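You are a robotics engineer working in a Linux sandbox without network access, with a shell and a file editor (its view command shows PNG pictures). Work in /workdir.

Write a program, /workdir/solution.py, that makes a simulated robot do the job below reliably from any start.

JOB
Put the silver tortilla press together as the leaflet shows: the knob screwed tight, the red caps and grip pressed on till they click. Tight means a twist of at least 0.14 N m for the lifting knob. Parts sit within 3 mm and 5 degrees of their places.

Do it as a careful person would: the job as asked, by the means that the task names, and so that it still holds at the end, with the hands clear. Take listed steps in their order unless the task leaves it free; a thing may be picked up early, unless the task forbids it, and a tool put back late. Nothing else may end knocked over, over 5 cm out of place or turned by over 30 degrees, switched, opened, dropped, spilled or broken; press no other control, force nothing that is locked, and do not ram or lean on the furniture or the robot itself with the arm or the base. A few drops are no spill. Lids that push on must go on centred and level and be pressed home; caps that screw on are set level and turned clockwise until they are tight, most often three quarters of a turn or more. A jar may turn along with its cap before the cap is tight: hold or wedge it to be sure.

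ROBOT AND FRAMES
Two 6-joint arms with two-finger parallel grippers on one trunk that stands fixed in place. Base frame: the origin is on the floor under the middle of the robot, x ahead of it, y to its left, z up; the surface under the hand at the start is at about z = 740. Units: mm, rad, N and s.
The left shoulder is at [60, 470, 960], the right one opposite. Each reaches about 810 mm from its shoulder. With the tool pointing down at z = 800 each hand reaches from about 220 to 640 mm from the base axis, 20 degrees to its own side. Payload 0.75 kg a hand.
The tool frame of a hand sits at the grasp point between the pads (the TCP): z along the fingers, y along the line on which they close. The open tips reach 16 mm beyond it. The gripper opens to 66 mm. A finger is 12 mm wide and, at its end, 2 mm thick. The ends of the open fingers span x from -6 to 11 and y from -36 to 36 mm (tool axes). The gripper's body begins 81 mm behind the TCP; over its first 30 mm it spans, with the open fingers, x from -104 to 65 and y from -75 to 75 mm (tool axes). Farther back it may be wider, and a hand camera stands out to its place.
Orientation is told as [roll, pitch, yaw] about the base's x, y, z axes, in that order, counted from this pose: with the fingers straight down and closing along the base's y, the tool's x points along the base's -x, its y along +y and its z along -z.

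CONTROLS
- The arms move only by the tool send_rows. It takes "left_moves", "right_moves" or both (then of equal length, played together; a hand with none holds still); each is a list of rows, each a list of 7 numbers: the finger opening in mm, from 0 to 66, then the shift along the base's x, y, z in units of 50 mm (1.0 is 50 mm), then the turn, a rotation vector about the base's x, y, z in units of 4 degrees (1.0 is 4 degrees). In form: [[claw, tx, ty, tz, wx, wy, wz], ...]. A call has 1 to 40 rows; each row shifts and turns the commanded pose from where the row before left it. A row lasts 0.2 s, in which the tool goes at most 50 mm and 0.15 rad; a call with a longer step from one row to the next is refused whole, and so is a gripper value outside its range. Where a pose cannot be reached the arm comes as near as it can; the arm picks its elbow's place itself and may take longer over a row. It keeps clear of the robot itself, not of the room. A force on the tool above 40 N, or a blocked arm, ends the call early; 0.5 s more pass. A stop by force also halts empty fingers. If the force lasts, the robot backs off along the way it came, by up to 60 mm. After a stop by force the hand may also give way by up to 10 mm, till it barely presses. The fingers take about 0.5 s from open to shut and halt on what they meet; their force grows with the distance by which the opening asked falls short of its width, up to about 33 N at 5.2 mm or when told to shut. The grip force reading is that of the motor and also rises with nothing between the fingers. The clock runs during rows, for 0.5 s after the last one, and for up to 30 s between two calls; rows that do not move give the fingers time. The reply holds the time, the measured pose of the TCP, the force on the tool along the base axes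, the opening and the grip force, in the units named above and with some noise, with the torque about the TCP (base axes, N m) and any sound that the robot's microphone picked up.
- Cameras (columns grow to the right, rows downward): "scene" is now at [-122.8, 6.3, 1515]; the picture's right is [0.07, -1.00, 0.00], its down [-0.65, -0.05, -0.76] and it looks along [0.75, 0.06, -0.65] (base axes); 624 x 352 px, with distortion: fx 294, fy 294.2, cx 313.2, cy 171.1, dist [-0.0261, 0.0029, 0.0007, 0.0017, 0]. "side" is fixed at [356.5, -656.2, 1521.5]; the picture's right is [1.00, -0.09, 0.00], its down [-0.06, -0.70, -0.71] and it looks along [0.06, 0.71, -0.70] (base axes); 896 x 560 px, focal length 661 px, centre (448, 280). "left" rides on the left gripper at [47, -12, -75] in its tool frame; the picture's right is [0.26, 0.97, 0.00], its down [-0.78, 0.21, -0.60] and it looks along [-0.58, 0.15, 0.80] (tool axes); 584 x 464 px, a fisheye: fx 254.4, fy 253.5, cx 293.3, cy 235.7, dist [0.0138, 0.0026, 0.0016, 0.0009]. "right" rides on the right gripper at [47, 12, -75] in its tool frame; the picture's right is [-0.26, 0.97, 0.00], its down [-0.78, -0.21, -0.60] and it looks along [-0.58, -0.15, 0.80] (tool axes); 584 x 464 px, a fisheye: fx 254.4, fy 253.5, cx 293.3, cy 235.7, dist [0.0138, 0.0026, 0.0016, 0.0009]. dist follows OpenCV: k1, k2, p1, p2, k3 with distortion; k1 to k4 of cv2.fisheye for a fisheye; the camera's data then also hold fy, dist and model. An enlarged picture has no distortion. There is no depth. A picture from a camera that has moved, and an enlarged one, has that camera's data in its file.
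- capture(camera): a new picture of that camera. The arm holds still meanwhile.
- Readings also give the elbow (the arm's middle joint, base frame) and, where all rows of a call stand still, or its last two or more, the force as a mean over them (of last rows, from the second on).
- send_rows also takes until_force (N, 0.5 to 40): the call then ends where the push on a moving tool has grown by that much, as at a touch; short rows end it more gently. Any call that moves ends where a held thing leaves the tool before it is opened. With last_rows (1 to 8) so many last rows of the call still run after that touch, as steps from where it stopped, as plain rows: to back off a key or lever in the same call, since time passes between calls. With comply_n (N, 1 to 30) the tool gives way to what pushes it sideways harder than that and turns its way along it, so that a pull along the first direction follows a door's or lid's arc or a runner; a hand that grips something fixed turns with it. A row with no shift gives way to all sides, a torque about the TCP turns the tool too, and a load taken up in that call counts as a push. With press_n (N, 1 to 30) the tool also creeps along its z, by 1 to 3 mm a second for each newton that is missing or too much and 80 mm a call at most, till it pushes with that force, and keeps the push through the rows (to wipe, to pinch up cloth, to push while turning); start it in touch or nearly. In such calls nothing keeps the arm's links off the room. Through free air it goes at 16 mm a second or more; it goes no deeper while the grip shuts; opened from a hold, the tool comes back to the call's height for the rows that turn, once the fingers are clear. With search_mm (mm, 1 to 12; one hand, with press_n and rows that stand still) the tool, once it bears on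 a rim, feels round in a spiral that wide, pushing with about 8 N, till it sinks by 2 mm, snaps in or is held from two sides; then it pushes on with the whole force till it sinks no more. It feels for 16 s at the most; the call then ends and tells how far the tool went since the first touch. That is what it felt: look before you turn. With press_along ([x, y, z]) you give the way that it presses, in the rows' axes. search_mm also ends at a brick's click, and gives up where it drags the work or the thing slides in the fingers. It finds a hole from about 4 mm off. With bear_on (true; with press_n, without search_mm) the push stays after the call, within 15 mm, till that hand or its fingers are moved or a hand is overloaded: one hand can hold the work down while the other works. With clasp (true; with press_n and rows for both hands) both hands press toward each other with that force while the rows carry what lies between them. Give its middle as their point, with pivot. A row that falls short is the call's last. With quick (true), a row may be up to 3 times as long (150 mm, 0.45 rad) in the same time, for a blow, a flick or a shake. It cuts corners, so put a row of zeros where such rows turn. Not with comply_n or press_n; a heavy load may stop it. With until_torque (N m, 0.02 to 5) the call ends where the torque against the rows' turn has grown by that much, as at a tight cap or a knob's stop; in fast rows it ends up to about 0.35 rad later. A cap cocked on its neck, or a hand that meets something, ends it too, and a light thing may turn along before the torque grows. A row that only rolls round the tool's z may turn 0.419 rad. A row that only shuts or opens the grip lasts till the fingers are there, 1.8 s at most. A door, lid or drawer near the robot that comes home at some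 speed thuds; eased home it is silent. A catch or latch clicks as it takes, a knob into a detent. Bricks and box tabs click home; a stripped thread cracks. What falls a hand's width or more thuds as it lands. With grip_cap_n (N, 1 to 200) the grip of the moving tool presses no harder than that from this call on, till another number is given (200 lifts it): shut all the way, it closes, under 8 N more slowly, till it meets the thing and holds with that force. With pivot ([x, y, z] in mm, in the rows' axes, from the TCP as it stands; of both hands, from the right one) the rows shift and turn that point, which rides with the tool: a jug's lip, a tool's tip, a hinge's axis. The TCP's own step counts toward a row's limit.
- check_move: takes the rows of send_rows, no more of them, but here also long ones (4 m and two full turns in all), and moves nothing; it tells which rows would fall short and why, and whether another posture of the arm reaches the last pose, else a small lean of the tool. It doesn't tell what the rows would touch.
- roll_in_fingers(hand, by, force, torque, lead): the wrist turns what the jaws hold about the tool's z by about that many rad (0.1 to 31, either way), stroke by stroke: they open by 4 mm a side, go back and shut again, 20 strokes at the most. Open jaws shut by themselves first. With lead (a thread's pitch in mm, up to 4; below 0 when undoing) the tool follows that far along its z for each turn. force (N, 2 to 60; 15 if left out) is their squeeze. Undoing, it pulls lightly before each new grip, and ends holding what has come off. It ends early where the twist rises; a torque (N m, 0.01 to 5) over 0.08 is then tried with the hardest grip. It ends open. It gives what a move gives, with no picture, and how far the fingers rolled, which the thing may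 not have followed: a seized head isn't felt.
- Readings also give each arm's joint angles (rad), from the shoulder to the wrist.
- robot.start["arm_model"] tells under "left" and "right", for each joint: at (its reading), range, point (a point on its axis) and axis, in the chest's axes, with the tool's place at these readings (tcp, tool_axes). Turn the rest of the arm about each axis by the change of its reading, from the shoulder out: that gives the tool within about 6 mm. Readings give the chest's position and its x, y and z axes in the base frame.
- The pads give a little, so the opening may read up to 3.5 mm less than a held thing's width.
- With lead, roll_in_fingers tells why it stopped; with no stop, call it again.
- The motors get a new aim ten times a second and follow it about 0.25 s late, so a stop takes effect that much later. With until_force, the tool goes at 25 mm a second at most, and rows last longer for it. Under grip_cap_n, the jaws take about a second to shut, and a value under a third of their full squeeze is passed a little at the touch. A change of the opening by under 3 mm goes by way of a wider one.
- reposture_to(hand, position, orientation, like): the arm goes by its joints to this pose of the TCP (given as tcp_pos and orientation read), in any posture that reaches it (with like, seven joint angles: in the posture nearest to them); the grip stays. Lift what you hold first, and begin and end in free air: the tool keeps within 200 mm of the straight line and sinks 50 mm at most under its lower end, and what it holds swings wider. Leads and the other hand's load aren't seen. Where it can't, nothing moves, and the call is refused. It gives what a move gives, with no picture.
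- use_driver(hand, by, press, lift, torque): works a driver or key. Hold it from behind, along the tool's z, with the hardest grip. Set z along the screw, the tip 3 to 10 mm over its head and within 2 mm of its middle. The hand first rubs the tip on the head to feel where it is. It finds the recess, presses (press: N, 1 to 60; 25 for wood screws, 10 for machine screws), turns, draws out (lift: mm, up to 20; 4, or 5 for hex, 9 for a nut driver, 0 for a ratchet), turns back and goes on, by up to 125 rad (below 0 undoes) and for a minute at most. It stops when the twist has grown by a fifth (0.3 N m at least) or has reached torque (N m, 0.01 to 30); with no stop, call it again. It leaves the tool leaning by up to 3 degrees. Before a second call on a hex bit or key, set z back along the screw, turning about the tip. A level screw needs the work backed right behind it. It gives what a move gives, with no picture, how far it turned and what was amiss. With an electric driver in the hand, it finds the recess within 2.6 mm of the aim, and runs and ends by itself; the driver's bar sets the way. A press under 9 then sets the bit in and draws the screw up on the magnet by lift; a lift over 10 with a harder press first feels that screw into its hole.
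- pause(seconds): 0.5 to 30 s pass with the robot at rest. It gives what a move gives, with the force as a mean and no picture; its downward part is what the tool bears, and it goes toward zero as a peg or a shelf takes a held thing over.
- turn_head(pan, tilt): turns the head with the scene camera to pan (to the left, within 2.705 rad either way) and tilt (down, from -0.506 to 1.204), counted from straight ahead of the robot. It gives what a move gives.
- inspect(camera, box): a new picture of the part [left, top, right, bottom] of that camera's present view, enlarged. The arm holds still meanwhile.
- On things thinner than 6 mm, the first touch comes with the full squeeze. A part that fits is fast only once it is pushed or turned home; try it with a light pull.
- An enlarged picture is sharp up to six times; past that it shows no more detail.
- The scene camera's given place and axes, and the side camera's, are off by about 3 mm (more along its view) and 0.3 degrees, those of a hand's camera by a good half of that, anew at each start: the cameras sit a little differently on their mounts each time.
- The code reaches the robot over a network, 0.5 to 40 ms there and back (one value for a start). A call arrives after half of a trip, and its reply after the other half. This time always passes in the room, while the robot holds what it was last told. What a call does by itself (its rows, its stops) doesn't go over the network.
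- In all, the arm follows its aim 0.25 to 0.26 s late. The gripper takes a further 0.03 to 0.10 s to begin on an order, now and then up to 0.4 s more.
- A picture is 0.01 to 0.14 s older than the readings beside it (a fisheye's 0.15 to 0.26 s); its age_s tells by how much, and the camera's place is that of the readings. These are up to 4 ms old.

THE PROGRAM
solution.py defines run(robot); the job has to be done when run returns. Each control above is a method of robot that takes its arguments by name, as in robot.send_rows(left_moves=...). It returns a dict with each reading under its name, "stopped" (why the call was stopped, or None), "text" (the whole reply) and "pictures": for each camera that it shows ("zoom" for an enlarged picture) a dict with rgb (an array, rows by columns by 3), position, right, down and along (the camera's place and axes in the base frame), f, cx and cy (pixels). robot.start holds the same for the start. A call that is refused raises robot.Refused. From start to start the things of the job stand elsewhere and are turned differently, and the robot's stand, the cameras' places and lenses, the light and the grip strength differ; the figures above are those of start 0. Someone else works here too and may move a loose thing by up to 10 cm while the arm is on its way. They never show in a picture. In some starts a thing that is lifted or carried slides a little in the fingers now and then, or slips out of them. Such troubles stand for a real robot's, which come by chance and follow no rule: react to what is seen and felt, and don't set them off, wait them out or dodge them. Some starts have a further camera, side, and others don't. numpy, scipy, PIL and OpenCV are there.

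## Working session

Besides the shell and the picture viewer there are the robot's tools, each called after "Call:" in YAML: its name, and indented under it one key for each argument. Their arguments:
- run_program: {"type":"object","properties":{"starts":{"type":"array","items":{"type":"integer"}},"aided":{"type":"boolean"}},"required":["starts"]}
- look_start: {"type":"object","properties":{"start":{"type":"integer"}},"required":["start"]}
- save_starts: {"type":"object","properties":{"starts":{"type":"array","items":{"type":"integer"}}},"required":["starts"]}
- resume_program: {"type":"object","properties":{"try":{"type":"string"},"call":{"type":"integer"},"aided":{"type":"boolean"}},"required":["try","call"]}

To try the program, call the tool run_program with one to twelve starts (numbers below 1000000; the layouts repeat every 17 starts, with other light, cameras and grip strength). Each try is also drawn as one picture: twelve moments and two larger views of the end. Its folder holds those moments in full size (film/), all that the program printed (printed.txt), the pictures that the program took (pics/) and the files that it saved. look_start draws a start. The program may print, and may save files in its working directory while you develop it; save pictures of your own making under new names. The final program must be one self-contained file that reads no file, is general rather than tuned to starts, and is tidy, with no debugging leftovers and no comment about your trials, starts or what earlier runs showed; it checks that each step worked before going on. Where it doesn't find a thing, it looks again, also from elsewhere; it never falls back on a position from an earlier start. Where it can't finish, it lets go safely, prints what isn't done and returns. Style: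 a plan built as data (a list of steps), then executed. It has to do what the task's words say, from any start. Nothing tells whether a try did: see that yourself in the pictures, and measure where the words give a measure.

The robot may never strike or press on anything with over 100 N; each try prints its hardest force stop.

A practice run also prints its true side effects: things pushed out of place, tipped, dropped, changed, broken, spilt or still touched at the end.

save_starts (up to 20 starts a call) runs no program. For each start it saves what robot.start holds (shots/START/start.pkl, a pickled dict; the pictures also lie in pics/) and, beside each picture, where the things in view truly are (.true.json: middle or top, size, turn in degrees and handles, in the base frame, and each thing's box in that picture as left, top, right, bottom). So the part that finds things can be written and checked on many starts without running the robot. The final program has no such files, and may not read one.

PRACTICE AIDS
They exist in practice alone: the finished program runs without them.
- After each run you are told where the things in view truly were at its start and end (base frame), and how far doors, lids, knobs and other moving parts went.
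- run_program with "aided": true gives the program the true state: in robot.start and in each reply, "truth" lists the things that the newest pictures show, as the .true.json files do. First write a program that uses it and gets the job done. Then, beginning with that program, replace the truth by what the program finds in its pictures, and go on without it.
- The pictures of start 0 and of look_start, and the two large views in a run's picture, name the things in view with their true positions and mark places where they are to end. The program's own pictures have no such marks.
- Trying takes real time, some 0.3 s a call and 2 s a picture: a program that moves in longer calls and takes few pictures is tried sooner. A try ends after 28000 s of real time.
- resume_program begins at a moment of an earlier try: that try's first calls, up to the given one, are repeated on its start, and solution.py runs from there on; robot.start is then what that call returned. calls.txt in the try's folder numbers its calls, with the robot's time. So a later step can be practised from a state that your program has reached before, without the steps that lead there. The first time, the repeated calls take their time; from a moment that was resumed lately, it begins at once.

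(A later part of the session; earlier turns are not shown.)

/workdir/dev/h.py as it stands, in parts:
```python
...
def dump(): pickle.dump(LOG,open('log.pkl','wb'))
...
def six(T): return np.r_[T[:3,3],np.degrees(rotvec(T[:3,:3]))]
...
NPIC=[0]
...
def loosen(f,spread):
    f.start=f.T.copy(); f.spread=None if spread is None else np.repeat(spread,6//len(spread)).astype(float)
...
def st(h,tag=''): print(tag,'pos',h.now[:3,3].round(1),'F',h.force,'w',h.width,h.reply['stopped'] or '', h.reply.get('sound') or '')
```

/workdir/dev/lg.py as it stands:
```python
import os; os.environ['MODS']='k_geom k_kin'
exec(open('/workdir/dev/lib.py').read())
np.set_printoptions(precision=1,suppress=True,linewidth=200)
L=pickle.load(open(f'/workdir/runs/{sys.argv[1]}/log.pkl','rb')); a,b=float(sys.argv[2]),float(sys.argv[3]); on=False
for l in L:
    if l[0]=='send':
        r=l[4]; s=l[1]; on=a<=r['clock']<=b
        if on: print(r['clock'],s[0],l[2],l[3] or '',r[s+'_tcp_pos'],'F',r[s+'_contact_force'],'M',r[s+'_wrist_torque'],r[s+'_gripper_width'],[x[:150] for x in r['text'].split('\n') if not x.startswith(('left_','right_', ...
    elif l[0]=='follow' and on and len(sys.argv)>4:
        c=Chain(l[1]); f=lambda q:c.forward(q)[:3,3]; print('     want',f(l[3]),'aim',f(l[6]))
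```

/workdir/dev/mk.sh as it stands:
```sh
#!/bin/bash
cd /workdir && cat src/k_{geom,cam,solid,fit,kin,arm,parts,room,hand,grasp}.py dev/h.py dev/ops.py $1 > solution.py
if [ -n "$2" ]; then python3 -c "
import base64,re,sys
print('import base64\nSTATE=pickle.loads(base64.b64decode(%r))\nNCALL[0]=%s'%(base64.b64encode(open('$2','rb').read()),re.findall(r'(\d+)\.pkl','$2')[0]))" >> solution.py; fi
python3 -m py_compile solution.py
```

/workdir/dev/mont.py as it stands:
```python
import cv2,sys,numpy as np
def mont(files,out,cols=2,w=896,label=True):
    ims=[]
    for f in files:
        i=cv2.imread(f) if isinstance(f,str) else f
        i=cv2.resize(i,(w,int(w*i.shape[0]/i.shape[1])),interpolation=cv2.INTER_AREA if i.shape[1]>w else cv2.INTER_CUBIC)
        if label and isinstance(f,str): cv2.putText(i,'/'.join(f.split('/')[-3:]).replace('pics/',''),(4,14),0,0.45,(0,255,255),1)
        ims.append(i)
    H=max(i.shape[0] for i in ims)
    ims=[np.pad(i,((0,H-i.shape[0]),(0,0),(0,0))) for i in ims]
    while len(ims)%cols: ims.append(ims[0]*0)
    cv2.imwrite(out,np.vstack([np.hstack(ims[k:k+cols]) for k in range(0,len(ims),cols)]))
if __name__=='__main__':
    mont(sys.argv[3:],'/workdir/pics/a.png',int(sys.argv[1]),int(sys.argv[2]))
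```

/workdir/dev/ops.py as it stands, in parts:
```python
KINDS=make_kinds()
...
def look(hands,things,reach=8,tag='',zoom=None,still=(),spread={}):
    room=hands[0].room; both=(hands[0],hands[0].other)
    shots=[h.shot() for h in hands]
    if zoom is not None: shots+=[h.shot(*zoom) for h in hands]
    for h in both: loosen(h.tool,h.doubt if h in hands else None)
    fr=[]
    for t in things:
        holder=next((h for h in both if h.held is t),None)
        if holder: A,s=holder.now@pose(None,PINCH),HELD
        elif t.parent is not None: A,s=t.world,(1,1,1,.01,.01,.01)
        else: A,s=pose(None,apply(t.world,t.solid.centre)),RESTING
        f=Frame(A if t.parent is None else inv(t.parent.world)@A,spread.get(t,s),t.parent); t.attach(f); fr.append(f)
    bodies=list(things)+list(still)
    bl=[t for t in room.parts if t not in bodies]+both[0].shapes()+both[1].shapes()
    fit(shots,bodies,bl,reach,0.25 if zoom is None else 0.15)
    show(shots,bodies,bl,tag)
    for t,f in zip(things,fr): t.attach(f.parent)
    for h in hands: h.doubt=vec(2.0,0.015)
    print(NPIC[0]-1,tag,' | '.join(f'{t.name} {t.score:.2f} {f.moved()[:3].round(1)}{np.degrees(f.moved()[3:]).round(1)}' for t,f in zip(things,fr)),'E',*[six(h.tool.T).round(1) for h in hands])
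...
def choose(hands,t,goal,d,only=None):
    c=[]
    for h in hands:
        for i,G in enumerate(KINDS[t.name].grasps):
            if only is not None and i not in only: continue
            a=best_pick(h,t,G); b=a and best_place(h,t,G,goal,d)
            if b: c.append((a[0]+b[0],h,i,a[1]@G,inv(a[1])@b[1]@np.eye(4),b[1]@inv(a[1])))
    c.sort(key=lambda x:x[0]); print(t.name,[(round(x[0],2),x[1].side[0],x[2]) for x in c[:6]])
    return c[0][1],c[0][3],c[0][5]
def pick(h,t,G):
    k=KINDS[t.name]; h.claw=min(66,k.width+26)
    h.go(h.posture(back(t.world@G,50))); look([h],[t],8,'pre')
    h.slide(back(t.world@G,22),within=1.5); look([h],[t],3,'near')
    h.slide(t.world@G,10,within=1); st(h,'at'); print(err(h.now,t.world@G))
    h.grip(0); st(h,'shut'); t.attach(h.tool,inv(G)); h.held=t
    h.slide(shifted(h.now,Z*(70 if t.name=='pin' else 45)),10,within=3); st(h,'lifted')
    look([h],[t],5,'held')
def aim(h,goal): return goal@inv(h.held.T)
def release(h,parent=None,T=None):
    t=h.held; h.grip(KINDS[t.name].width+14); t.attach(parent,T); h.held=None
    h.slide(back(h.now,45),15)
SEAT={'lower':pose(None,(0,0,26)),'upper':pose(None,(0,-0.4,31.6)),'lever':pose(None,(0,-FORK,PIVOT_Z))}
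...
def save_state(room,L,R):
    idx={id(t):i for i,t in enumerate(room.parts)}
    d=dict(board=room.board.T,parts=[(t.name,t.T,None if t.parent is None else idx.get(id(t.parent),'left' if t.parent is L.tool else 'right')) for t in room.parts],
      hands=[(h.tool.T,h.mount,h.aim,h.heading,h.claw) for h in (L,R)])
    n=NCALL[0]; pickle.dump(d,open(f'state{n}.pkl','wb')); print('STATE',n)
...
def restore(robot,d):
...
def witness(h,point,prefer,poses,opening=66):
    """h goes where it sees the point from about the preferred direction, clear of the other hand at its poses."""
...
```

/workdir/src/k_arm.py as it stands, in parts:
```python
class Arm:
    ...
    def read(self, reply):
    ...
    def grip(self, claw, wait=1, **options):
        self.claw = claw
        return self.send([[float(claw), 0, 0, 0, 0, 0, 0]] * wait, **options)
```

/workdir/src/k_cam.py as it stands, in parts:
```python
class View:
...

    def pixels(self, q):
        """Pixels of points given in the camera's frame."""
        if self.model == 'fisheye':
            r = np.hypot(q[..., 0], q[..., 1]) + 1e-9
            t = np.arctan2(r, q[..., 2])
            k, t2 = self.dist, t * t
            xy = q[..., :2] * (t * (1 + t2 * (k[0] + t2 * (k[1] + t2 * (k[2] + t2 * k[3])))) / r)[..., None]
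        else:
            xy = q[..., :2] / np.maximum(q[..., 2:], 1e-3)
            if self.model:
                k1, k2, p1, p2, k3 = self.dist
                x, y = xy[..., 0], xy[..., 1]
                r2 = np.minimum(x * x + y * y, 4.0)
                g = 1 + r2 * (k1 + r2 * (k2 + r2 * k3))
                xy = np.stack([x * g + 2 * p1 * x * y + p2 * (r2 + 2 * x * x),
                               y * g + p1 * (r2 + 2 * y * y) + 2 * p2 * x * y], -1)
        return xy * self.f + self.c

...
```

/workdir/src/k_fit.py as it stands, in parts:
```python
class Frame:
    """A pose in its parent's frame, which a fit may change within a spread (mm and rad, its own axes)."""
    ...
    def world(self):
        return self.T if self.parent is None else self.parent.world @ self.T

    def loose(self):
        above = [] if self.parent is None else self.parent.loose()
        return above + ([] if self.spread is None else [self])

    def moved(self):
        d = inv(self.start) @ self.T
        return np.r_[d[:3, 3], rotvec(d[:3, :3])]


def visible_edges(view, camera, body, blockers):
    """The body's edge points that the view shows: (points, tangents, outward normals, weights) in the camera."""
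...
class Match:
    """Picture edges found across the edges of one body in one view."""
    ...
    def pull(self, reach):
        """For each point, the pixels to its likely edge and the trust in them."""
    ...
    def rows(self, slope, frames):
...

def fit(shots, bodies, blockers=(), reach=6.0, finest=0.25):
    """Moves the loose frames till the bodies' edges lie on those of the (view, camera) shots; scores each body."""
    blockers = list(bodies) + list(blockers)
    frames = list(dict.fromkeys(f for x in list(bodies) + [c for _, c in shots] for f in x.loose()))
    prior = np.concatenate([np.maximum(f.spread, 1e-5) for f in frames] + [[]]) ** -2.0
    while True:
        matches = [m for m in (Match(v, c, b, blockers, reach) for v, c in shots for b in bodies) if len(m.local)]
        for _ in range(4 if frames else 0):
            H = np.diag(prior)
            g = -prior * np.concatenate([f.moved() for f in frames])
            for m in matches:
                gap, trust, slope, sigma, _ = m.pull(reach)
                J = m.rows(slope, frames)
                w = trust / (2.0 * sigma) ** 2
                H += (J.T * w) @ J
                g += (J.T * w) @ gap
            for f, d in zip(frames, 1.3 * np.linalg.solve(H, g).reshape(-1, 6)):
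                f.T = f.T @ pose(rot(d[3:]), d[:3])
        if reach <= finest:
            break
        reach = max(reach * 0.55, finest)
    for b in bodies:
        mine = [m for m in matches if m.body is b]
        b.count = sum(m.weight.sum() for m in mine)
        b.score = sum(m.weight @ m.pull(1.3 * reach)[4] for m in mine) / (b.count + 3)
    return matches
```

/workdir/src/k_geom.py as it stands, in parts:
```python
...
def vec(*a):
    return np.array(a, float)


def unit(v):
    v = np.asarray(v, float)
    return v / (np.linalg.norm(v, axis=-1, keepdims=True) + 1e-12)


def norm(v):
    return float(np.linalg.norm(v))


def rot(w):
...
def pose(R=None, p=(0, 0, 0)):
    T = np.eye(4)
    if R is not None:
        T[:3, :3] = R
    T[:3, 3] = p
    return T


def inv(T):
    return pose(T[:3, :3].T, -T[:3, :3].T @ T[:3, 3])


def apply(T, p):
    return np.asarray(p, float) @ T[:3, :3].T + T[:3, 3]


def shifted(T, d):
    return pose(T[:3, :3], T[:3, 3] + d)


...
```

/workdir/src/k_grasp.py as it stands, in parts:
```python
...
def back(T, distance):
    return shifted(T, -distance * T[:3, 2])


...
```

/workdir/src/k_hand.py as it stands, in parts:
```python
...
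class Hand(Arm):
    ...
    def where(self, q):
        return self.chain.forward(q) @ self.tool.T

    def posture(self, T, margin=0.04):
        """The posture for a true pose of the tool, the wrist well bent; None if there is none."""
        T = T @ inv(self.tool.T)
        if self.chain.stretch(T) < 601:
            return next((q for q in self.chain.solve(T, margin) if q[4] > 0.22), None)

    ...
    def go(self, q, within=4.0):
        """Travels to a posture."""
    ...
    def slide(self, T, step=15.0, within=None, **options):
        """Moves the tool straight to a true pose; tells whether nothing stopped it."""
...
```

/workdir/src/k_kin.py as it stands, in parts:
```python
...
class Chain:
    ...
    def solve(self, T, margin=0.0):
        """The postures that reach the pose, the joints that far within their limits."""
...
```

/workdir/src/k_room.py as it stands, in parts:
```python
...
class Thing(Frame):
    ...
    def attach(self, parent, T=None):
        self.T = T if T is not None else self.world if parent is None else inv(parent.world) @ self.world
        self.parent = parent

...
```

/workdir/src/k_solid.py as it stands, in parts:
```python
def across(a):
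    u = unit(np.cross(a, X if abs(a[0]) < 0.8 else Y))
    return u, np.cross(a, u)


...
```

View /workdir/pics/a.png

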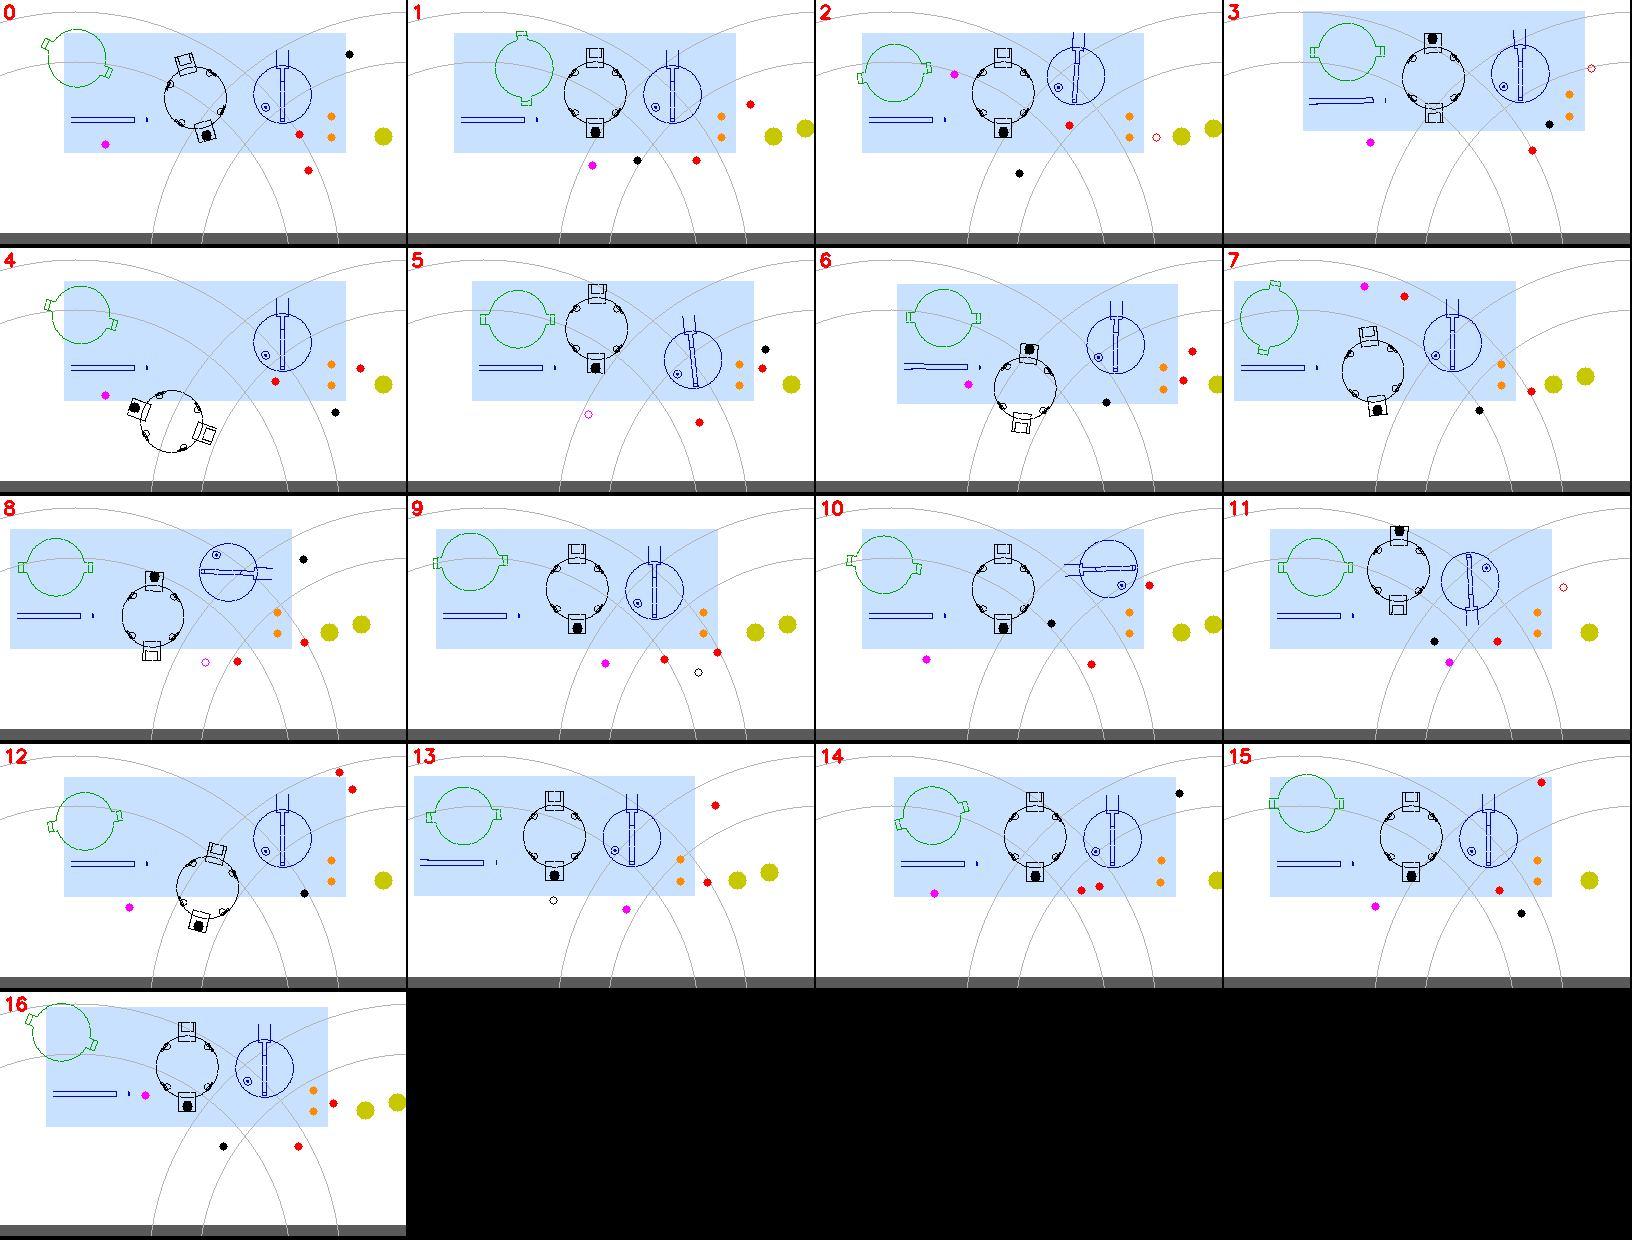

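```bash
cd /workdir && cat >> dev/ops.py <<'E'
def put(h,t,goal,S=np.eye(4)):
    goal=goal@S
    h.go(h.posture(aim(h,shifted(goal,Z*45)))); h.slide(aim(h,shifted(goal,Z*8)),12,within=2)
    h.slide(aim(h,shifted(goal,Z*-5)),4,touching=True); st(h,'put'); release(h,None,goal)
    look([h],[t],8,'put',spread={t:(5,5,1,.05,.05,.1)})
E
cat > dev/e12.py <<'E'
def main(robot):
    room,L,R,P=restore(robot,STATE); base=P['base'][0]; base.T[:3,3]=(344,28,746)
    t=P['lower'][0]; h,G,S=choose([L],t,base.world@SEAT['lower'],Z*55); pick(h,t,G)
    goal=lambda dz: base.world@pose(None,(0,0,dz))@SEAT[t.name]@S
    witness(R,apply(base.world,(70,0,30)),vec(0,-1,1),[aim(h,goal(d)) for d in(0,55)])
    h.go(h.posture(aim(h,goal(55)))); look([L,R],[t,base],6,'over')
    h.slide(aim(h,goal(10)),10,within=1); look([L,R],[t,base],2.5,'close'); print('err',six(inv(goal(0))@t.world))
    h.slide(aim(h,goal(7)),5,within=0.8); h.slide(aim(h,goal(-4)),3,touching=True); st(h,'down')
    release(h,base); look([L,R],[t,base],3,'after',spread={t:(3,.03)}); print('lower',six(t.T)); h.go(h.home)
    t=max(P['cap'],key=lambda t:t.world[0,3]); g=pose(None,(290,-300,740))
    h,G,S=choose([R],t,g,Z*45); pick(h,t,G); put(h,t,g,S)
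    save_state(room,L,R)
    t=P['upper'][0]; h,G,S=choose([R],t,base.world@SEAT['upper'],Z*55); k=KINDS['upper']; h.claw=40
    h.go(h.posture(back(t.world@G,50))); look([h],[t],8,'pre')
    h.slide(back(t.world@G,22),within=1.5); look([h],[t],3,'near')
    h.slide(t.world@G,10,within=1); h.grip(0); t.attach(h.tool,inv(G)); h.held=t
    h.slide(shifted(h.now,vec(-100,-10,0)),12); st(h,'dragged')
    h.slide(shifted(h.now,Z*100),12,within=4); st(h,'lifted'); look([h],[t],6,'held')
    witness(L,apply(base.world,(0,110,50)),vec(0.6,0.2,1),[aim(h,goal(d)) for d in(0,55)])
    h.go(h.posture(aim(h,goal(65)))); look([L,R],[t,base],6,'over',still=P['lower'])
    h.slide(aim(h,goal(32)),10,within=1); look([L,R],[t,base],2.5,'close',still=P['lower']); print('err',six(inv(goal(0))@t.world))
    save_state(room,L,R)
E
dev/mk.sh dev/e12.py runs/011_start0/state30.pkl
```

```text
(no output)
```

Call:
resume_program:
  try: "011_start0"
  call: 30
  aided: true

```text
start 0: the program ran to its end; ended at 127 s after 87 calls; force stops 0; side effects: tp platen is still touched; picture: runs/019_start0/film.png
truly, at the start (base frame, mm): press base middle [558.0, 137.0, 798.0], turned -74.0 degrees; lower press plate middle [668.0, 466.0, 766.0], turned -115.0 degrees; upper press plate middle [588.0, -105.0, 772.0], turned -90.0 degrees; press lever middle [497.0, 376.0, 770.0], turned -180.0 degrees; pivot pin middle [447.0, -240.0, 792.0], turned -90.0 degrees; pivot pin middle [507.0, -240.0, 792.0], turned -90.0 degrees; pin cap middle [356.0, -176.0, 749.0], turned 55.0 degrees; pin cap middle [457.0, -153.0, 761.0], turned -89.0 degrees; lever grip middle [430.0, 387.0, 791.0], turned -92.0 degrees; lifting knob middle [679.0, -291.0, 753.0], turned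 86.0 degrees; red salsa jar middle [452.0, -385.0, 776.0], turned -100.0 degrees; green salsa jar middle [472.0, -475.0, 776.0], turned -98.0 degrees; blue parts board middle [572.0, 110.0, 768.0], turned -90.0 degrees
truly, at the end (base frame, mm): press base middle [343.0, 31.0, 793.0], turned -88.0 degrees; lower press plate middle [344.0, 31.0, 786.0], turned 92.0 degrees; upper press plate middle [361.0, 16.0, 820.0], turned -88.0 degrees; press lever middle [497.0, 375.0, 770.0], turned -180.0 degrees; pivot pin middle [447.0, -240.0, 792.0], turned -90.0 degrees; pivot pin middle [507.0, -240.0, 792.0], turned -90.0 degrees; pin cap middle [356.0, -176.0, 749.0], turned 55.0 degrees; pin cap middle [287.0, -303.0, 749.0], turned 119.0 degrees; lever grip middle [430.0, 387.0, 791.0], turned -92.0 degrees; lifting knob middle [679.0, -291.0, 753.0], turned 86.0 degrees; blue parts board middle [572.0, 110.0, 768.0], turned -90.0 degrees; press leaflet middle [861.0, 98.0, 873.0], turned -88.0 degrees; red salsa jar middle [452.0, -385.0, 776.0], turned -100.0 degrees
truly, parts that move: brown carton left wall turns from 90 (shut) to 0 (open) degrees: 2 at the start, 2 to 2 on the way, 2 at the end; brown carton left bottom flap turns from 90 (shut) to 0 (open) degrees: 0 at the start, 0 to 0 on the way, 0 at the end; brown carton left top flap turns from 90 (shut) to 0 (open) degrees: 0 at the start, 0 to 0 on the way, 0 at the end
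8.6 -0.5 -2.7] w 11.3  
2 held lower 0.80 [-0.9  0.3  1.6][-0.2 -0.2 -0.3] E [1.6 0.5 1.9 1.1 0.9 0.4]
witness 0.72 [-0.05 -0.66  0.75] 201.632506968812
4 over lower 0.75 [ 1.   0.5 -0.4][ 0.4 -1.  -0. ] | base 0.61 [-3.5  1.  -1.7][ 0.2 -0.6 -1.2] E [-0.9 -2.4 -0.5  0.4 -1.1  1.2] [ 1.8  4.  -4.6 -2.   2.2  0.2]
6 close lower 0.76 [-0.2  0.3  0.4][-0.1  1.1 -0.1] | base 0.63 [ 0.5 -0.2  0.3][-0.1 -0.1  0.1] E [-1.2 -2.8  0.8  0.8 -1.4  1.4] [ 1.7  4.2 -4.9 -2.   2.4  0.1]
err [-0.87  1.93  8.57 -0.78 -0.39 -0.42]
down pos [337.6 127.3 799.2] F [-4.9  4.6  2. ] w 11.3  
8 after lower 0.75 [ 0.3  1.  -0.6][ 0.1 -0.9 -0.1] | base 0.61 [0.7 0.9 1.4][ 0.4 -0.  -0.4] E [-1.3 -2.   6.6  1.4 -1.2  1.7] [ 2.1  4.6 -4.4 -2.   2.8  0.3]
lower [  0.16   1.15  27.19   0.72  -0.19 179.96]
cap [(np.float64(0.82), 'r', 0), (np.float64(0.89), 'r', 2), (np.float64(0.99), 'r', 4), (np.float64(1.05), 'r', 1), (np.float64(1.08), 'r', 6), (np.float64(1.13), 'r', 8)]
9 pre cap 0.82 [-1.8  4.7  0.9][-0.1  0.  -0. ] E [ 3.3  2.8 -0.6 -1.7  2.9  0.3]
10 near cap 0.87 [-0.7 -1.3 -0.4][-0.1 -0.2  0. ] E [ 2.6  2.9 -2.  -2.   2.9  0.3]
at pos [ 455.2 -149.7  773.7] F [ 6.   5.3 -3.4] w 48.1  
[ 0.22 -0.72 -0.89  0.04  0.06 -0.4 ]
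shut pos [ 455.  -150.2  774.3] F [5.5 5.1 0.3] w 21.0  
lifted pos [ 455.8 -149.   818.7] F [-0.1  0.6 -3.3] w 21.0  
11 held cap 0.86 [-1.  -0.7 -0.7][ 0.1 -1.   0. ] E [ 2.6  2.9 -2.  -2.   2.9  0.3]
put pos [ 290.3 -300.2  761.1] F [-3.9 -1.5 19.5] w 21.0  
12 put cap 0.78 [3.6 0.1 0. ][ 0.9 -2.8  0. ] E [ 2.4  2.4 -2.  -1.7  2.7  0.3]
STATE 89
upper [(np.float64(0.62), 'r', 7), (np.float64(1.09), 'r', 11), (np.float64(1.77), 'r', 2), (np.float64(1.81), 'r', 3)]
13 pre upper 0.68 [-2.7  8.6  1.3][0.5 0.2 0.4] E [ 4.3 -1.1  3.4 -0.1  2.7 -0.1]
14 near upper 0.66 [-0.7  0.1 -0.8][-0.1  0.   0.1] E [ 2.3 -1.1  0.7 -0.2  2.4 -0. ]
dragged pos [ 473.1 -109.3  785. ] F [ 6.2  5.4 -6.6] w 11.8  
lifted pos [ 475.  -108.9  887.6] F [ 5.8  7.  -8.3] w 11.8  
15 held upper 0.64 [ 0.6 -0.  -0.8][-0.2  0.1  0.3] E [ 2.3 -1.1  0.7 -0.2  2.4 -0. ]
witness 0.64 [0.37 0.49 0.79] 157.54110547358167
17 over upper 0.34 [ 0.2 -0.   0.1][ 0.1 -0.3  0.2] | base 0.53 [ 1.9 -5.1 -3.1][-0.4  0.7  1.6] E [ 3.7 -0.8  2.5 -0.1  1.1  0.7] [-0.9  0.3 -4.1 -0.9  1.7  0.6]
19 close upper 0.35 [-0.1  0.   0.2][ 0.4 -3.8 -0.6] | base 0.58 [-1.9  0.8 -0.1][ 0.1  0.1 -0.8] E [ 5.  -0.5  3.1 -0.7  0.9  1. ] [-2.   0.7 -2.7 -1.1  1.9 -0.5]
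err [-0.25  4.81 30.48  3.63 -0.67  2.16]
STATE 117
```

```bash
cd /workdir && python3 dev/mont.py 3 584 runs/019_start0/o01{5,6,7,8,9}.jpg runs/019_start0/o012.jpg; cp runs/019_start0/state89.pkl runs/019_start0/state117.pkl /tmp/; wc -l runs/019_start0/calls.txt; tail -3 runs/019_start0/calls.txt
```

```text
117 runs/019_start0/calls.txt
115 127.2 s send_rows
116 127.2 s capture
117 127.2 s capture
```

View /workdir/pics/a.png

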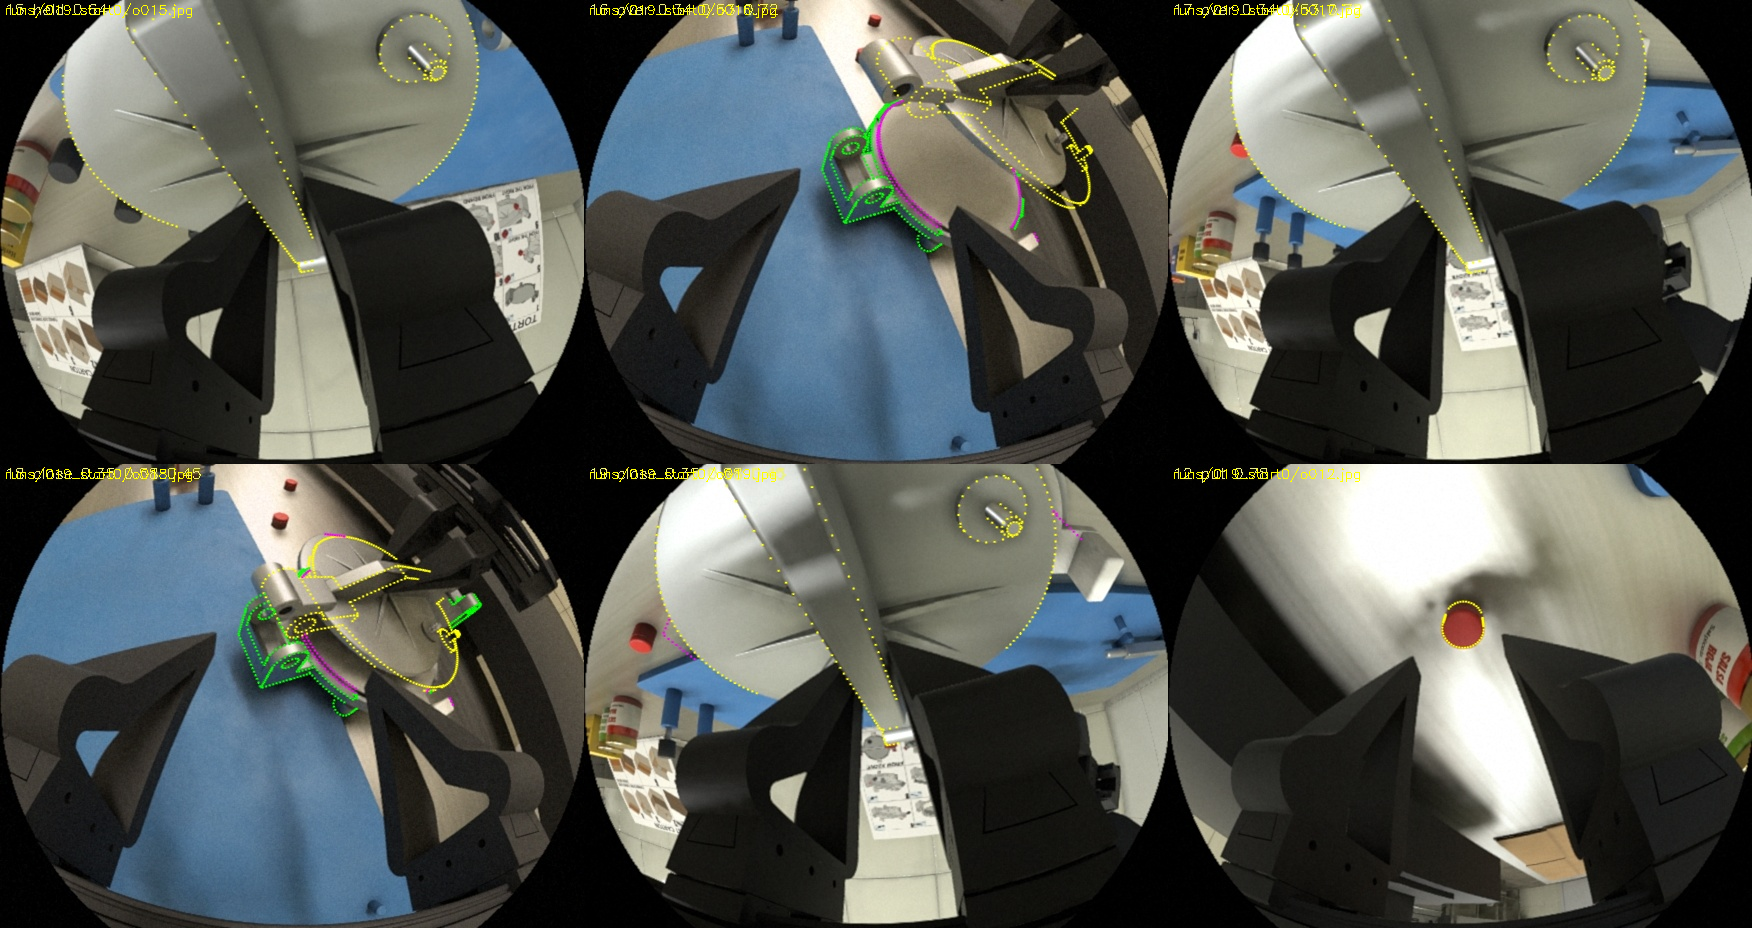

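```bash
cd /workdir && python3 - <<'E'
import re
s=open('src/k_cam.py').read()
s=s.replace('''    def pixels(self, q):''','''    def edge_maps(self, n, tone):
        """For sixteen directions of an edge's normal, how much each pixel of a level looks like such an edge."""
        if ('edges', n, tone) not in self.levels:
            image = self.level(n, tone)
            gx, gy = (np.atleast_3d(cv2.Sobel(image, -1, k, 1 - k) / 8) for k in (1, 0))
            slopes = [np.cos(a) * gx + np.sin(a) * gy for a in np.arange(16, dtype=np.float32) * np.float32(np.pi / 8)]
            sizes = [np.linalg.norm(g, axis=-1) for g in slopes[:8]]
            maps = []
            for k, slope in enumerate(slopes):
                clean = np.maximum(sizes[k % 8] - 1.2 * sizes[(k + 4) % 8], 0) ** 2
                clean *= tone == 'any' or slope[..., 0] < 0
                edge = clean / (clean + (25.0 if tone == 'any' else 100.0))
                maps.append(cv2.GaussianBlur(edge, (0, 0), 0.8) - 0.8 * cv2.GaussianBlur(edge, (0, 0), 5))
            self.levels['edges', n, tone] = np.array(maps)
        return self.levels['edges', n, tone]

    def pixels(self, q):''')
open('src/k_cam.py','w').write(s)
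s=open('src/k_fit.py').read()
i=s.index('def fit(')
s=s[:i]+'''def adjust(matches, frames, reach):
    prior = np.concatenate([np.maximum(f.spread, 1e-5) for f in frames] + [[]]) ** -2.0
    for _ in range(4 if frames else 0):
        H = np.diag(prior)
        g = -prior * np.concatenate([f.moved() for f in frames])
        for m in matches:
            gap, trust, slope, sigma, _ = m.pull(reach)
            J = m.rows(slope, frames)
            w = trust / (2.0 * sigma) ** 2
            H += (J.T * w) @ J
            g += (J.T * w) @ gap
        for f, d in zip(frames, 1.3 * np.linalg.solve(H, g).reshape(-1, 6)):
            f.T = f.T @ pose(rot(d[3:]), d[:3])


def loose_frames(shots, bodies):
    return list(dict.fromkeys(f for x in list(bodies) + [c for _, c in shots] for f in x.loose()))


def fit(shots, bodies, blockers=(), reach=6.0, finest=0.25):
    """Moves the loose frames till the bodies' edges lie on those of the (view, camera) shots; scores each body."""
    blockers = list(bodies) + list(blockers)
    while True:
        matches = [m for m in (Match(v, c, b, blockers, reach) for v, c in shots for b in bodies) if len(m.local)]
        adjust(matches, loose_frames(shots, bodies), reach)
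        if reach <= finest:
            break
        reach = max(reach * 0.55, finest)
    for m in matches:
        m.count, m.hits = m.weight.sum(), m.weight @ m.pull(1.3 * reach)[4]
    for b in bodies:
        b.count = sum(m.count for m in matches if m.body is b)
        b.score = sum(m.hits for m in matches if m.body is b) / (b.count + 3)
    return matches


def sweep_scores(view, camera, body, blockers, shifts, level):
    """How well the body's edges lie on the picture's for each of its shifts in the room."""
    q, t, out, weight = (a[::len(a) // 160 + 1] for a in visible_edges(view, camera, body, blockers))
    if len(q) < 8:
        return np.zeros(len(shifts))
    uv = view.pixels(q)
    normal = (view.pixels(q + 0.2 * t) - uv)[:, ::-1] * (1, -1)
    normal *= np.where(((view.pixels(q + 0.2 * out) - uv) * normal).sum(1) < 0, -1, 1)[:, None]
    way = np.rint(np.arctan2(normal[:, 1], normal[:, 0]) * 8 / np.pi).astype(int) % 16
    maps = view.edge_maps(level, body.solid.tone)
    uv = np.rint(view.pixels(q + (shifts @ camera.world[:3, :3])[:, None]) / 2 ** level).astype(int)
    u, v = np.clip(uv[..., 0], 0, maps.shape[2] - 1), np.clip(uv[..., 1], 0, maps.shape[1] - 1)
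    return maps[way, v, u] @ weight / (weight.sum() + 3)


def grid(u, v, span, step):
    a = np.arange(-int(span / step + 0.5), int(span / step + 0.5) + 1) * step
    return (a[:, None, None] * u + a[None, :, None] * v).reshape(-1, 3)


def seek(view, camera, body, blockers, span, turns):
    """Looks for the body within span mm of its pose and turned by one of the rotation vectors; gives the best match."""
    T, eye = body.world, Frame(camera.world)
    middle = apply(T, body.solid.centre)
    sight = middle - eye.T[:3, 3]
    scale = view.f[0] / max(norm(sight), 40)
    level = int(np.clip(np.log2(min(span / 10, body.solid.radius / 7) * scale) + 0.3, 0, 2))
    step = 1.4 * 2 ** level / scale
    deep = min(span / 2, 0.07 * norm(sight))
    shifts = np.vstack([grid(*across(unit(sight)), span, step) + k * deep * unit(sight) for k in (-1, 0, 1)])
    blockers, found = [b for b in blockers if b is not body], []
    for w in turns:
        trial = Frame(pose(rot(w) @ T[:3, :3], middle + rot(w) @ (T[:3, 3] - middle)), solid=body.solid)
        scores = sweep_scores(view, eye, trial, blockers, shifts, level) - 0.02 * (shifts ** 2).sum(1) / span ** 2
        for _ in range(2):
            i = scores.argmax()
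            found.append((scores[i], shifted(trial.T, shifts[i])))
            scores[np.linalg.norm(np.cross(shifts - shifts[i], unit(sight)), axis=1) < 3 * step] = -1
    best = None
    for _, T in sorted(found, key=lambda x: -x[0])[:3]:
        centre = Frame(pose(None, apply(T, body.solid.centre)), (8.0, 0.06))
        for m in fit([(view, eye)], [Frame(inv(centre.T) @ T, parent=centre, solid=body.solid)], blockers, 1.5 * step, 0.4):
            if best is None or m.body.score > best.body.score:
                best = m
    return best


def track(shots, bodies, blockers, span, turns):
    """Like fit, from a poorer guess: each body is first sought in each picture by itself."""
    matches = []
    for view, camera in shots:
        for body in bodies:
            m = seek(view, camera, body, list(bodies) + list(blockers), span, turns(body))
            if m is not None and m.body.score > 0.4 and m.count > 15:
                m.body, m.camera = body, camera
                matches.append(m)
    for reach in (span, span / 2, span / 4, 3.0, 1.5):
        adjust(matches, loose_frames(shots, bodies), reach)
    return fit(shots, bodies, blockers, 2.0)
'''
open('src/k_fit.py','w').write(s)
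s=open('dev/ops.py').read()
s=s.replace("    fit(shots,bodies,bl,reach,0.25 if zoom is None else 0.15)\n","""    pickle.dump((shots,bodies,bl),open(f'look{NPIC[0]}.pkl','wb')) if 0 else 0
    ms=track(shots,bodies,bl,reach,lambda b:[Z*a for a in ((0,-.06,.06) if b.solid.radius>60 else (0,))]) if reach>8 else fit(shots,bodies,bl,reach,0.25 if zoom is None else 0.15)
    tag+=' '+'/'.join(f'{m.hits/(m.count+3):.2f}' for m in ms)
""")
s=s.replace("loosen(h.tool,h.doubt if h in hands else None)\n    fr=[]","loosen(h.tool,(h.doubt if reach<=8 else (6,.03)) if h in hands else None)\n    fr=[]")
s=s.replace("(round(x[0],2),x[1].side[0],x[2]) for x in c[:6]","(round(float(x[0]),2),x[1].side[0],x[2]) for x in c[:4]")
open('dev/ops.py','w').write(s)
E
cat > dev/e13.py <<'E'
import time
def main(robot):
    room,L,R,P=restore(robot,STATE); base=P['base'][0]; t=P['upper'][0]; h=R
    goal=lambda dz: base.world@pose(None,(0,0,dz))@SEAT[t.name]
    t0=time.process_time(); look([L,R],[t,base],25,'close',still=P['lower']); print('err',six(inv(goal(0))@t.world),time.process_time()-t0)
    for dz in (28,25):
        h.slide(aim(h,goal(dz)),5,within=0.6)
        look([L,R],[t,base],3,'down',still=P['lower']); print('err',six(inv(goal(0))@t.world))
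    h.slide(aim(h,goal(25)),5,within=0.6)
    h.slide(aim(h,goal(12)),3,touching=True); st(h,'half')
    look([L,R],[t,base],4,'down',still=P['lower']); print('err',six(inv(goal(0))@t.world))
    h.slide(aim(h,goal(-8)),3,touching=True); st(h,'down')
    look([L,R],[t,base],4,'down',still=P['lower']); print('err',six(inv(goal(0))@t.world))
    release(h,base); look([L,R],[t,base],3,'after',spread={t:(3,.03)}); print('upper',six(t.T)); h.go(h.home); L.go(L.home)
    save_state(room,L,R)
E
dev/mk.sh dev/e13.py runs/019_start0/state117.pkl
```

```text
(no output)
```

Call:
resume_program:
  try: "019_start0"
  call: 117
  aided: true

```text
start 0: the program ran to its end; ended at 154 s after 32 calls; force stops 0; side effects: none; picture: runs/020_start0/film.png
truly, at the start (base frame, mm): press base middle [558.0, 137.0, 798.0], turned -74.0 degrees; lower press plate middle [668.0, 466.0, 766.0], turned -115.0 degrees; upper press plate middle [588.0, -105.0, 772.0], turned -90.0 degrees; press lever middle [497.0, 376.0, 770.0], turned -180.0 degrees; pivot pin middle [447.0, -240.0, 792.0], turned -90.0 degrees; pivot pin middle [507.0, -240.0, 792.0], turned -90.0 degrees; pin cap middle [356.0, -176.0, 749.0], turned 55.0 degrees; pin cap middle [457.0, -153.0, 761.0], turned -89.0 degrees; lever grip middle [430.0, 387.0, 791.0], turned -92.0 degrees; lifting knob middle [679.0, -291.0, 753.0], turned 86.0 degrees; red salsa jar middle [452.0, -385.0, 776.0], turned -100.0 degrees; green salsa jar middle [472.0, -475.0, 776.0], turned -98.0 degrees; blue parts board middle [572.0, 110.0, 768.0], turned -90.0 degrees
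truly, at the end (base frame, mm): press base middle [343.0, 31.0, 793.0], turned -88.0 degrees; lower press plate middle [345.0, 31.0, 786.0], turned 92.0 degrees; upper press plate middle [343.0, 40.0, 805.0], turned -88.0 degrees; press lever middle [497.0, 375.0, 770.0], turned -180.0 degrees; pivot pin middle [447.0, -240.0, 792.0], turned -90.0 degrees; pivot pin middle [507.0, -240.0, 792.0], turned -90.0 degrees; pin cap middle [356.0, -176.0, 749.0], turned 55.0 degrees; pin cap middle [287.0, -303.0, 749.0], turned 119.0 degrees; lever grip middle [430.0, 387.0, 791.0], turned -92.0 degrees; lifting knob middle [679.0, -291.0, 753.0], turned 86.0 degrees; red salsa jar middle [452.0, -385.0, 776.0], turned -100.0 degrees; green salsa jar middle [472.0, -475.0, 776.0], turned -98.0 degrees; brown carton left wall middle [297.0, -665.0, 748.0], turned to 2.0 degrees (shut 90.0, open 0.0); brown carton left bottom flap middle [212.0, -665.0, 748.0], turned to 0.0 degrees (shut 90.0, open 0.0); masa flour box middle [492.0, -580.0, 777.0], turned -7.0 degrees; brown carton left top flap middle [382.0, -665.0, 748.0], turned to 0.0 degrees (shut 90.0, open 0.0)
truly, parts that move: brown carton left wall turns from 90 (shut) to 0 (open) degrees: 2 at the start, 2 to 2 on the way, 2 at the end; brown carton left bottom flap turns from 90 (shut) to 0 (open) degrees: 0 at the start, 0 to 0 on the way, 0 at the end; brown carton left top flap turns from 90 (shut) to 0 (open) degrees: 0 at the start, 0 to 0 on the way, 0 at the end
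1 close 0.59/0.57/0.66/0.65/0.21/0.79 upper 0.62 [ 0.   0.1 -0.2][-0. -0.  0.] | base 0.57 [0.3 2.5 0.3][ 0.1 -0.   0.4] E [ 3.9  1.5 -0.5 -0.4  0.9  0.9] [  5.8 -12.7   5.2   0.9   2.6  -0.4]
err [16.6   1.73 19.91  2.93 -2.44  0.72] 1.1172428380000001
3 down 0.69/0.59/0.50/0.63/0.36/0.32 upper 0.67 [ 0.2 -0.2 -0.3][-0.1  0.   0. ] | base 0.59 [-0.  -1.1 -0.3][-0.1 -0.2  0.2] E [ 3.8  1.3  0.8 -0.2  0.9  0.9] [  4.2 -11.2   3.8   0.6   2.6  -0.4]
err [-0.74  1.19 27.95 -0.06  0.24 -0.17]
5 down 0.66/0.62/0.47/0.60/0.26 upper 0.64 [0.2 0.3 0.3][ 0.1 -2.   0.4] | base 0.62 [-0.9  2.5  0.5][-0.   0.  -0.4] E [ 3.8  2.7 -0.1 -0.6  0.8  1. ] [  4.7 -13.7   6.3   0.9   2.7  -0.3]
err [ 3.55  2.7  24.4   1.78  0.14 -0.23]
half pos [341.7  29.1 823.6] F [-0.8 -2.9 -3.3] w 11.8  
7 down 0.68/0.61/0.64/0.62/0.48/0.57 upper 0.66 [ 0.1 -0.3 -0. ][-0.3 -2.6 -0.3] | base 0.61 [ 1.4 -1.2 -0.7][-0.3 -0.1  0.2] E [ 4.   1.7  0.5 -0.2  0.7  1.1] [  4.1 -12.    3.4   0.4   3.1  -0.3]
err [-2.66 -2.51 19.24  2.53  0.87  0.65]
down pos [342.   35.5 820.7] F [-10.9 -12.3  11.8] w 11.8  
9 down 0.57/0.60/0.63/0.62/0.53/0.74 upper 0.60 [ 0.1 -0.1 -0. ][ 0.1 -5.4  0.1] | base 0.60 [-0.   0.2  0.4][ 0.1  0.  -0. ] E [ 4.   1.3  0.4 -0.4  0.8  0.8] [  5.1 -12.1   4.4   0.5   2.7  -0.5]
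err [-7.49 -0.35 10.58  7.25  1.14  0.3 ]
11 after 0.25/0.57/0.31/0.39 upper 0.28 [0.4 1.3 0.2][-3.8 -3.3 -0.6] | base 0.54 [-2.5  0.5  0.5][ 0.3  0.8 -0.1] E [ 3.6  2.5  1.2 -1.   0.7  0.3] [  4.  -12.6   6.8   1.3   0.4  -0.9]
upper [-4.51  3.98 35.59  3.04 -2.39 -0.77]
STATE 149
```

```bash
cd /workdir && python3 dev/mont.py 3 584 runs/020_start0/o00{2,4,6,8}.jpg runs/020_start0/o01{0,1}.jpg; python3 dev/lg.py 020_start0 120 150 q | cut -c1-220 | head -50
```

```text
129.7 r 4  [344.0, 37.6, 840.3] F [-2.0, -4.7, -4.7] M [-0.15, -0.05, -0.05] 11.8 [] [1.237, 0.794, 0.0, 1.194, -0.649, 1.011, 1.517]
     want [343.9  40.3 842.9] aim [344.7  38.6 833.8]
130.4 r 1  [344.0, 41.2, 843.3] F [-0.9, -1.6, -7.8] M [-0.16, -0.06, -0.1] 11.8 [] [1.236, 0.794, 0.0, 1.18, -0.637, 1.009, 1.506]
     want [343.9  40.3 842.9] aim [346.   43.5 855.2]
131.1 r 1  [344.3, 41.1, 842.1] F [3.2, 8.0, -7.3] M [-0.15, 0.0, -0.1] 11.8 [] [1.236, 0.794, 0.0, 1.185, -0.637, 1.002, 1.506]
     want [343.9  40.3 842.9] aim [345.4  40.6 851.9]
131.8 r 1  [344.8, 38.7, 840.4] F [2.5, 8.2, -8.1] M [0.04, -0.01, 0.04] 11.8 [] [1.236, 0.794, 0.0, 1.194, -0.646, 1.004, 1.513]
     want [343.9  40.3 842.9] aim [345.4  39.8 851.9]
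132.8 r 1  [342.3, 39.4, 840.0] F [2.0, 3.0, -5.9] M [-0.06, 0.06, -0.01] 11.8 [] [1.241, 0.792, 0.0, 1.196, -0.649, 1.004, 1.518]
     want [343.8  38.1 837.3] aim [341.5  35.4 825.2]
133.5 r 1  [341.6, 37.4, 835.5] F [-0.3, 4.3, -4.1] M [-0.11, -0.13, -0.08] 11.8 [] [1.241, 0.792, 0.0, 1.213, -0.656, 0.99, 1.522]
     want [343.8  38.1 837.3] aim [344.   34.  825.2]
134.3 r 1  [346.9, 35.2, 836.8] F [-1.9, -7.2, -6.5] M [0.14, -0.03, 0.09] 11.8 [] [1.23, 0.792, 0.0, 1.208, -0.654, 0.993, 1.518]
     want [343.8  38.1 837.3] aim [344.6  36.3 828.3]
135.0 r 1  [344.0, 39.1, 840.6] F [-2.6, -7.1, -6.3] M [0.15, -0.06, 0.12] 11.8 [] [1.236, 0.794, 0.0, 1.192, -0.644, 1.004, 1.51]
     want [343.8  38.1 837.3] aim [342.1  37.7 828.3]
136.0 r 1  [342.6, 43.8, 843.2] F [-2.5, -8.0, -5.0] M [0.12, -0.04, 0.11] 11.8 [] [1.234, 0.799, 0.0, 1.162, -0.609, 1.018, 1.482]
     want [342.4  42.7 840.7] aim [343.2  41.  831.6]
136.7 r 1  [342.1, 43.2, 841.9] F [-1.2, -2.9, -4.5] M [0.01, -0.07, 0.03] 11.8 [] [1.234, 0.805, 0.0, 1.155, -0.6, 1.025, 1.468]
     want [342.4  42.7 840.7] aim [343.2  41.  831.6]
137.4 r 1  [342.5, 42.2, 840.4] F [2.8, 7.5, -6.6] M [-0.17, -0.07, -0.12] 11.8 [] [1.23, 0.805, 0.0, 1.159, -0.593, 1.021, 1.459]
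     want [342.4  42.7 840.7] aim [343.7  43.  849.6]
138.1 r 1  [342.1, 42.3, 840.3] F [-0.2, -0.4, -8.2] M [0.05, -0.06, 0.06] 11.8 [] [1.23, 0.805, 0.0, 1.159, -0.592, 1.021, 1.463]
     want [342.4  42.7 840.7] aim [341.5  44.4 849.8]
139.4 r 4  [341.6, 42.7, 831.7] F [-0.8, -2.9, -3.3] M [-0.07, -0.15, -0.11] 11.8 [] [1.236, 0.817, 0.0, 1.169, -0.614, 1.004, 1.484]
142.2 r 10  [343.2, 47.5, 826.0] F [-10.9, -12.3, 11.8] M [-0.28, -0.03, -0.11] 11.8 [] [1.229, 0.841, 0.0, 1.136, -0.586, 1.0, 1.471]
143.4 r 1  [347.7, 45.2, 819.3] F [-4.4, -5.7, 4.6] M [-0.11, 0.0, -0.11] 25.6 [] [1.218, 0.855, 0.0, 1.131, -0.581, 0.998, 1.466]
144.8 r 4  [329.1, 47.3, 868.0] F [2.8, 8.3, -1.9] M [0.13, -0.04, 0.11] 25.6 [] [1.257, 0.757, 0.0, 1.152, -0.581, 1.066, 1.461]
     want [326.7  43.8 859.1] aim [325.2  44.3 867.7]
148.8 r 16  [270.6, -446.3, 1058.6] F [4.1, 0.3, 1.0] M [-0.03, -0.13, -0.02] 25.6 [] [0.091, -0.482, 0.0, 2.037, 0.023, 1.597, -0.785]
     want [ 270. -450. 1040.] aim [ 267.  -450.5 1042.2]
149.5 r 1  [269.6, -450.0, 1040.6] F [3.1, -0.6, 1.3] M [0.03, 0.1, 0.02] 25.6 [] [0.087, -0.487, 0.0, 2.101, 0.009, 1.534, -0.81]
     want [ 270. -450. 1040.] aim [ 267.7 -450.  1042.2]
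```

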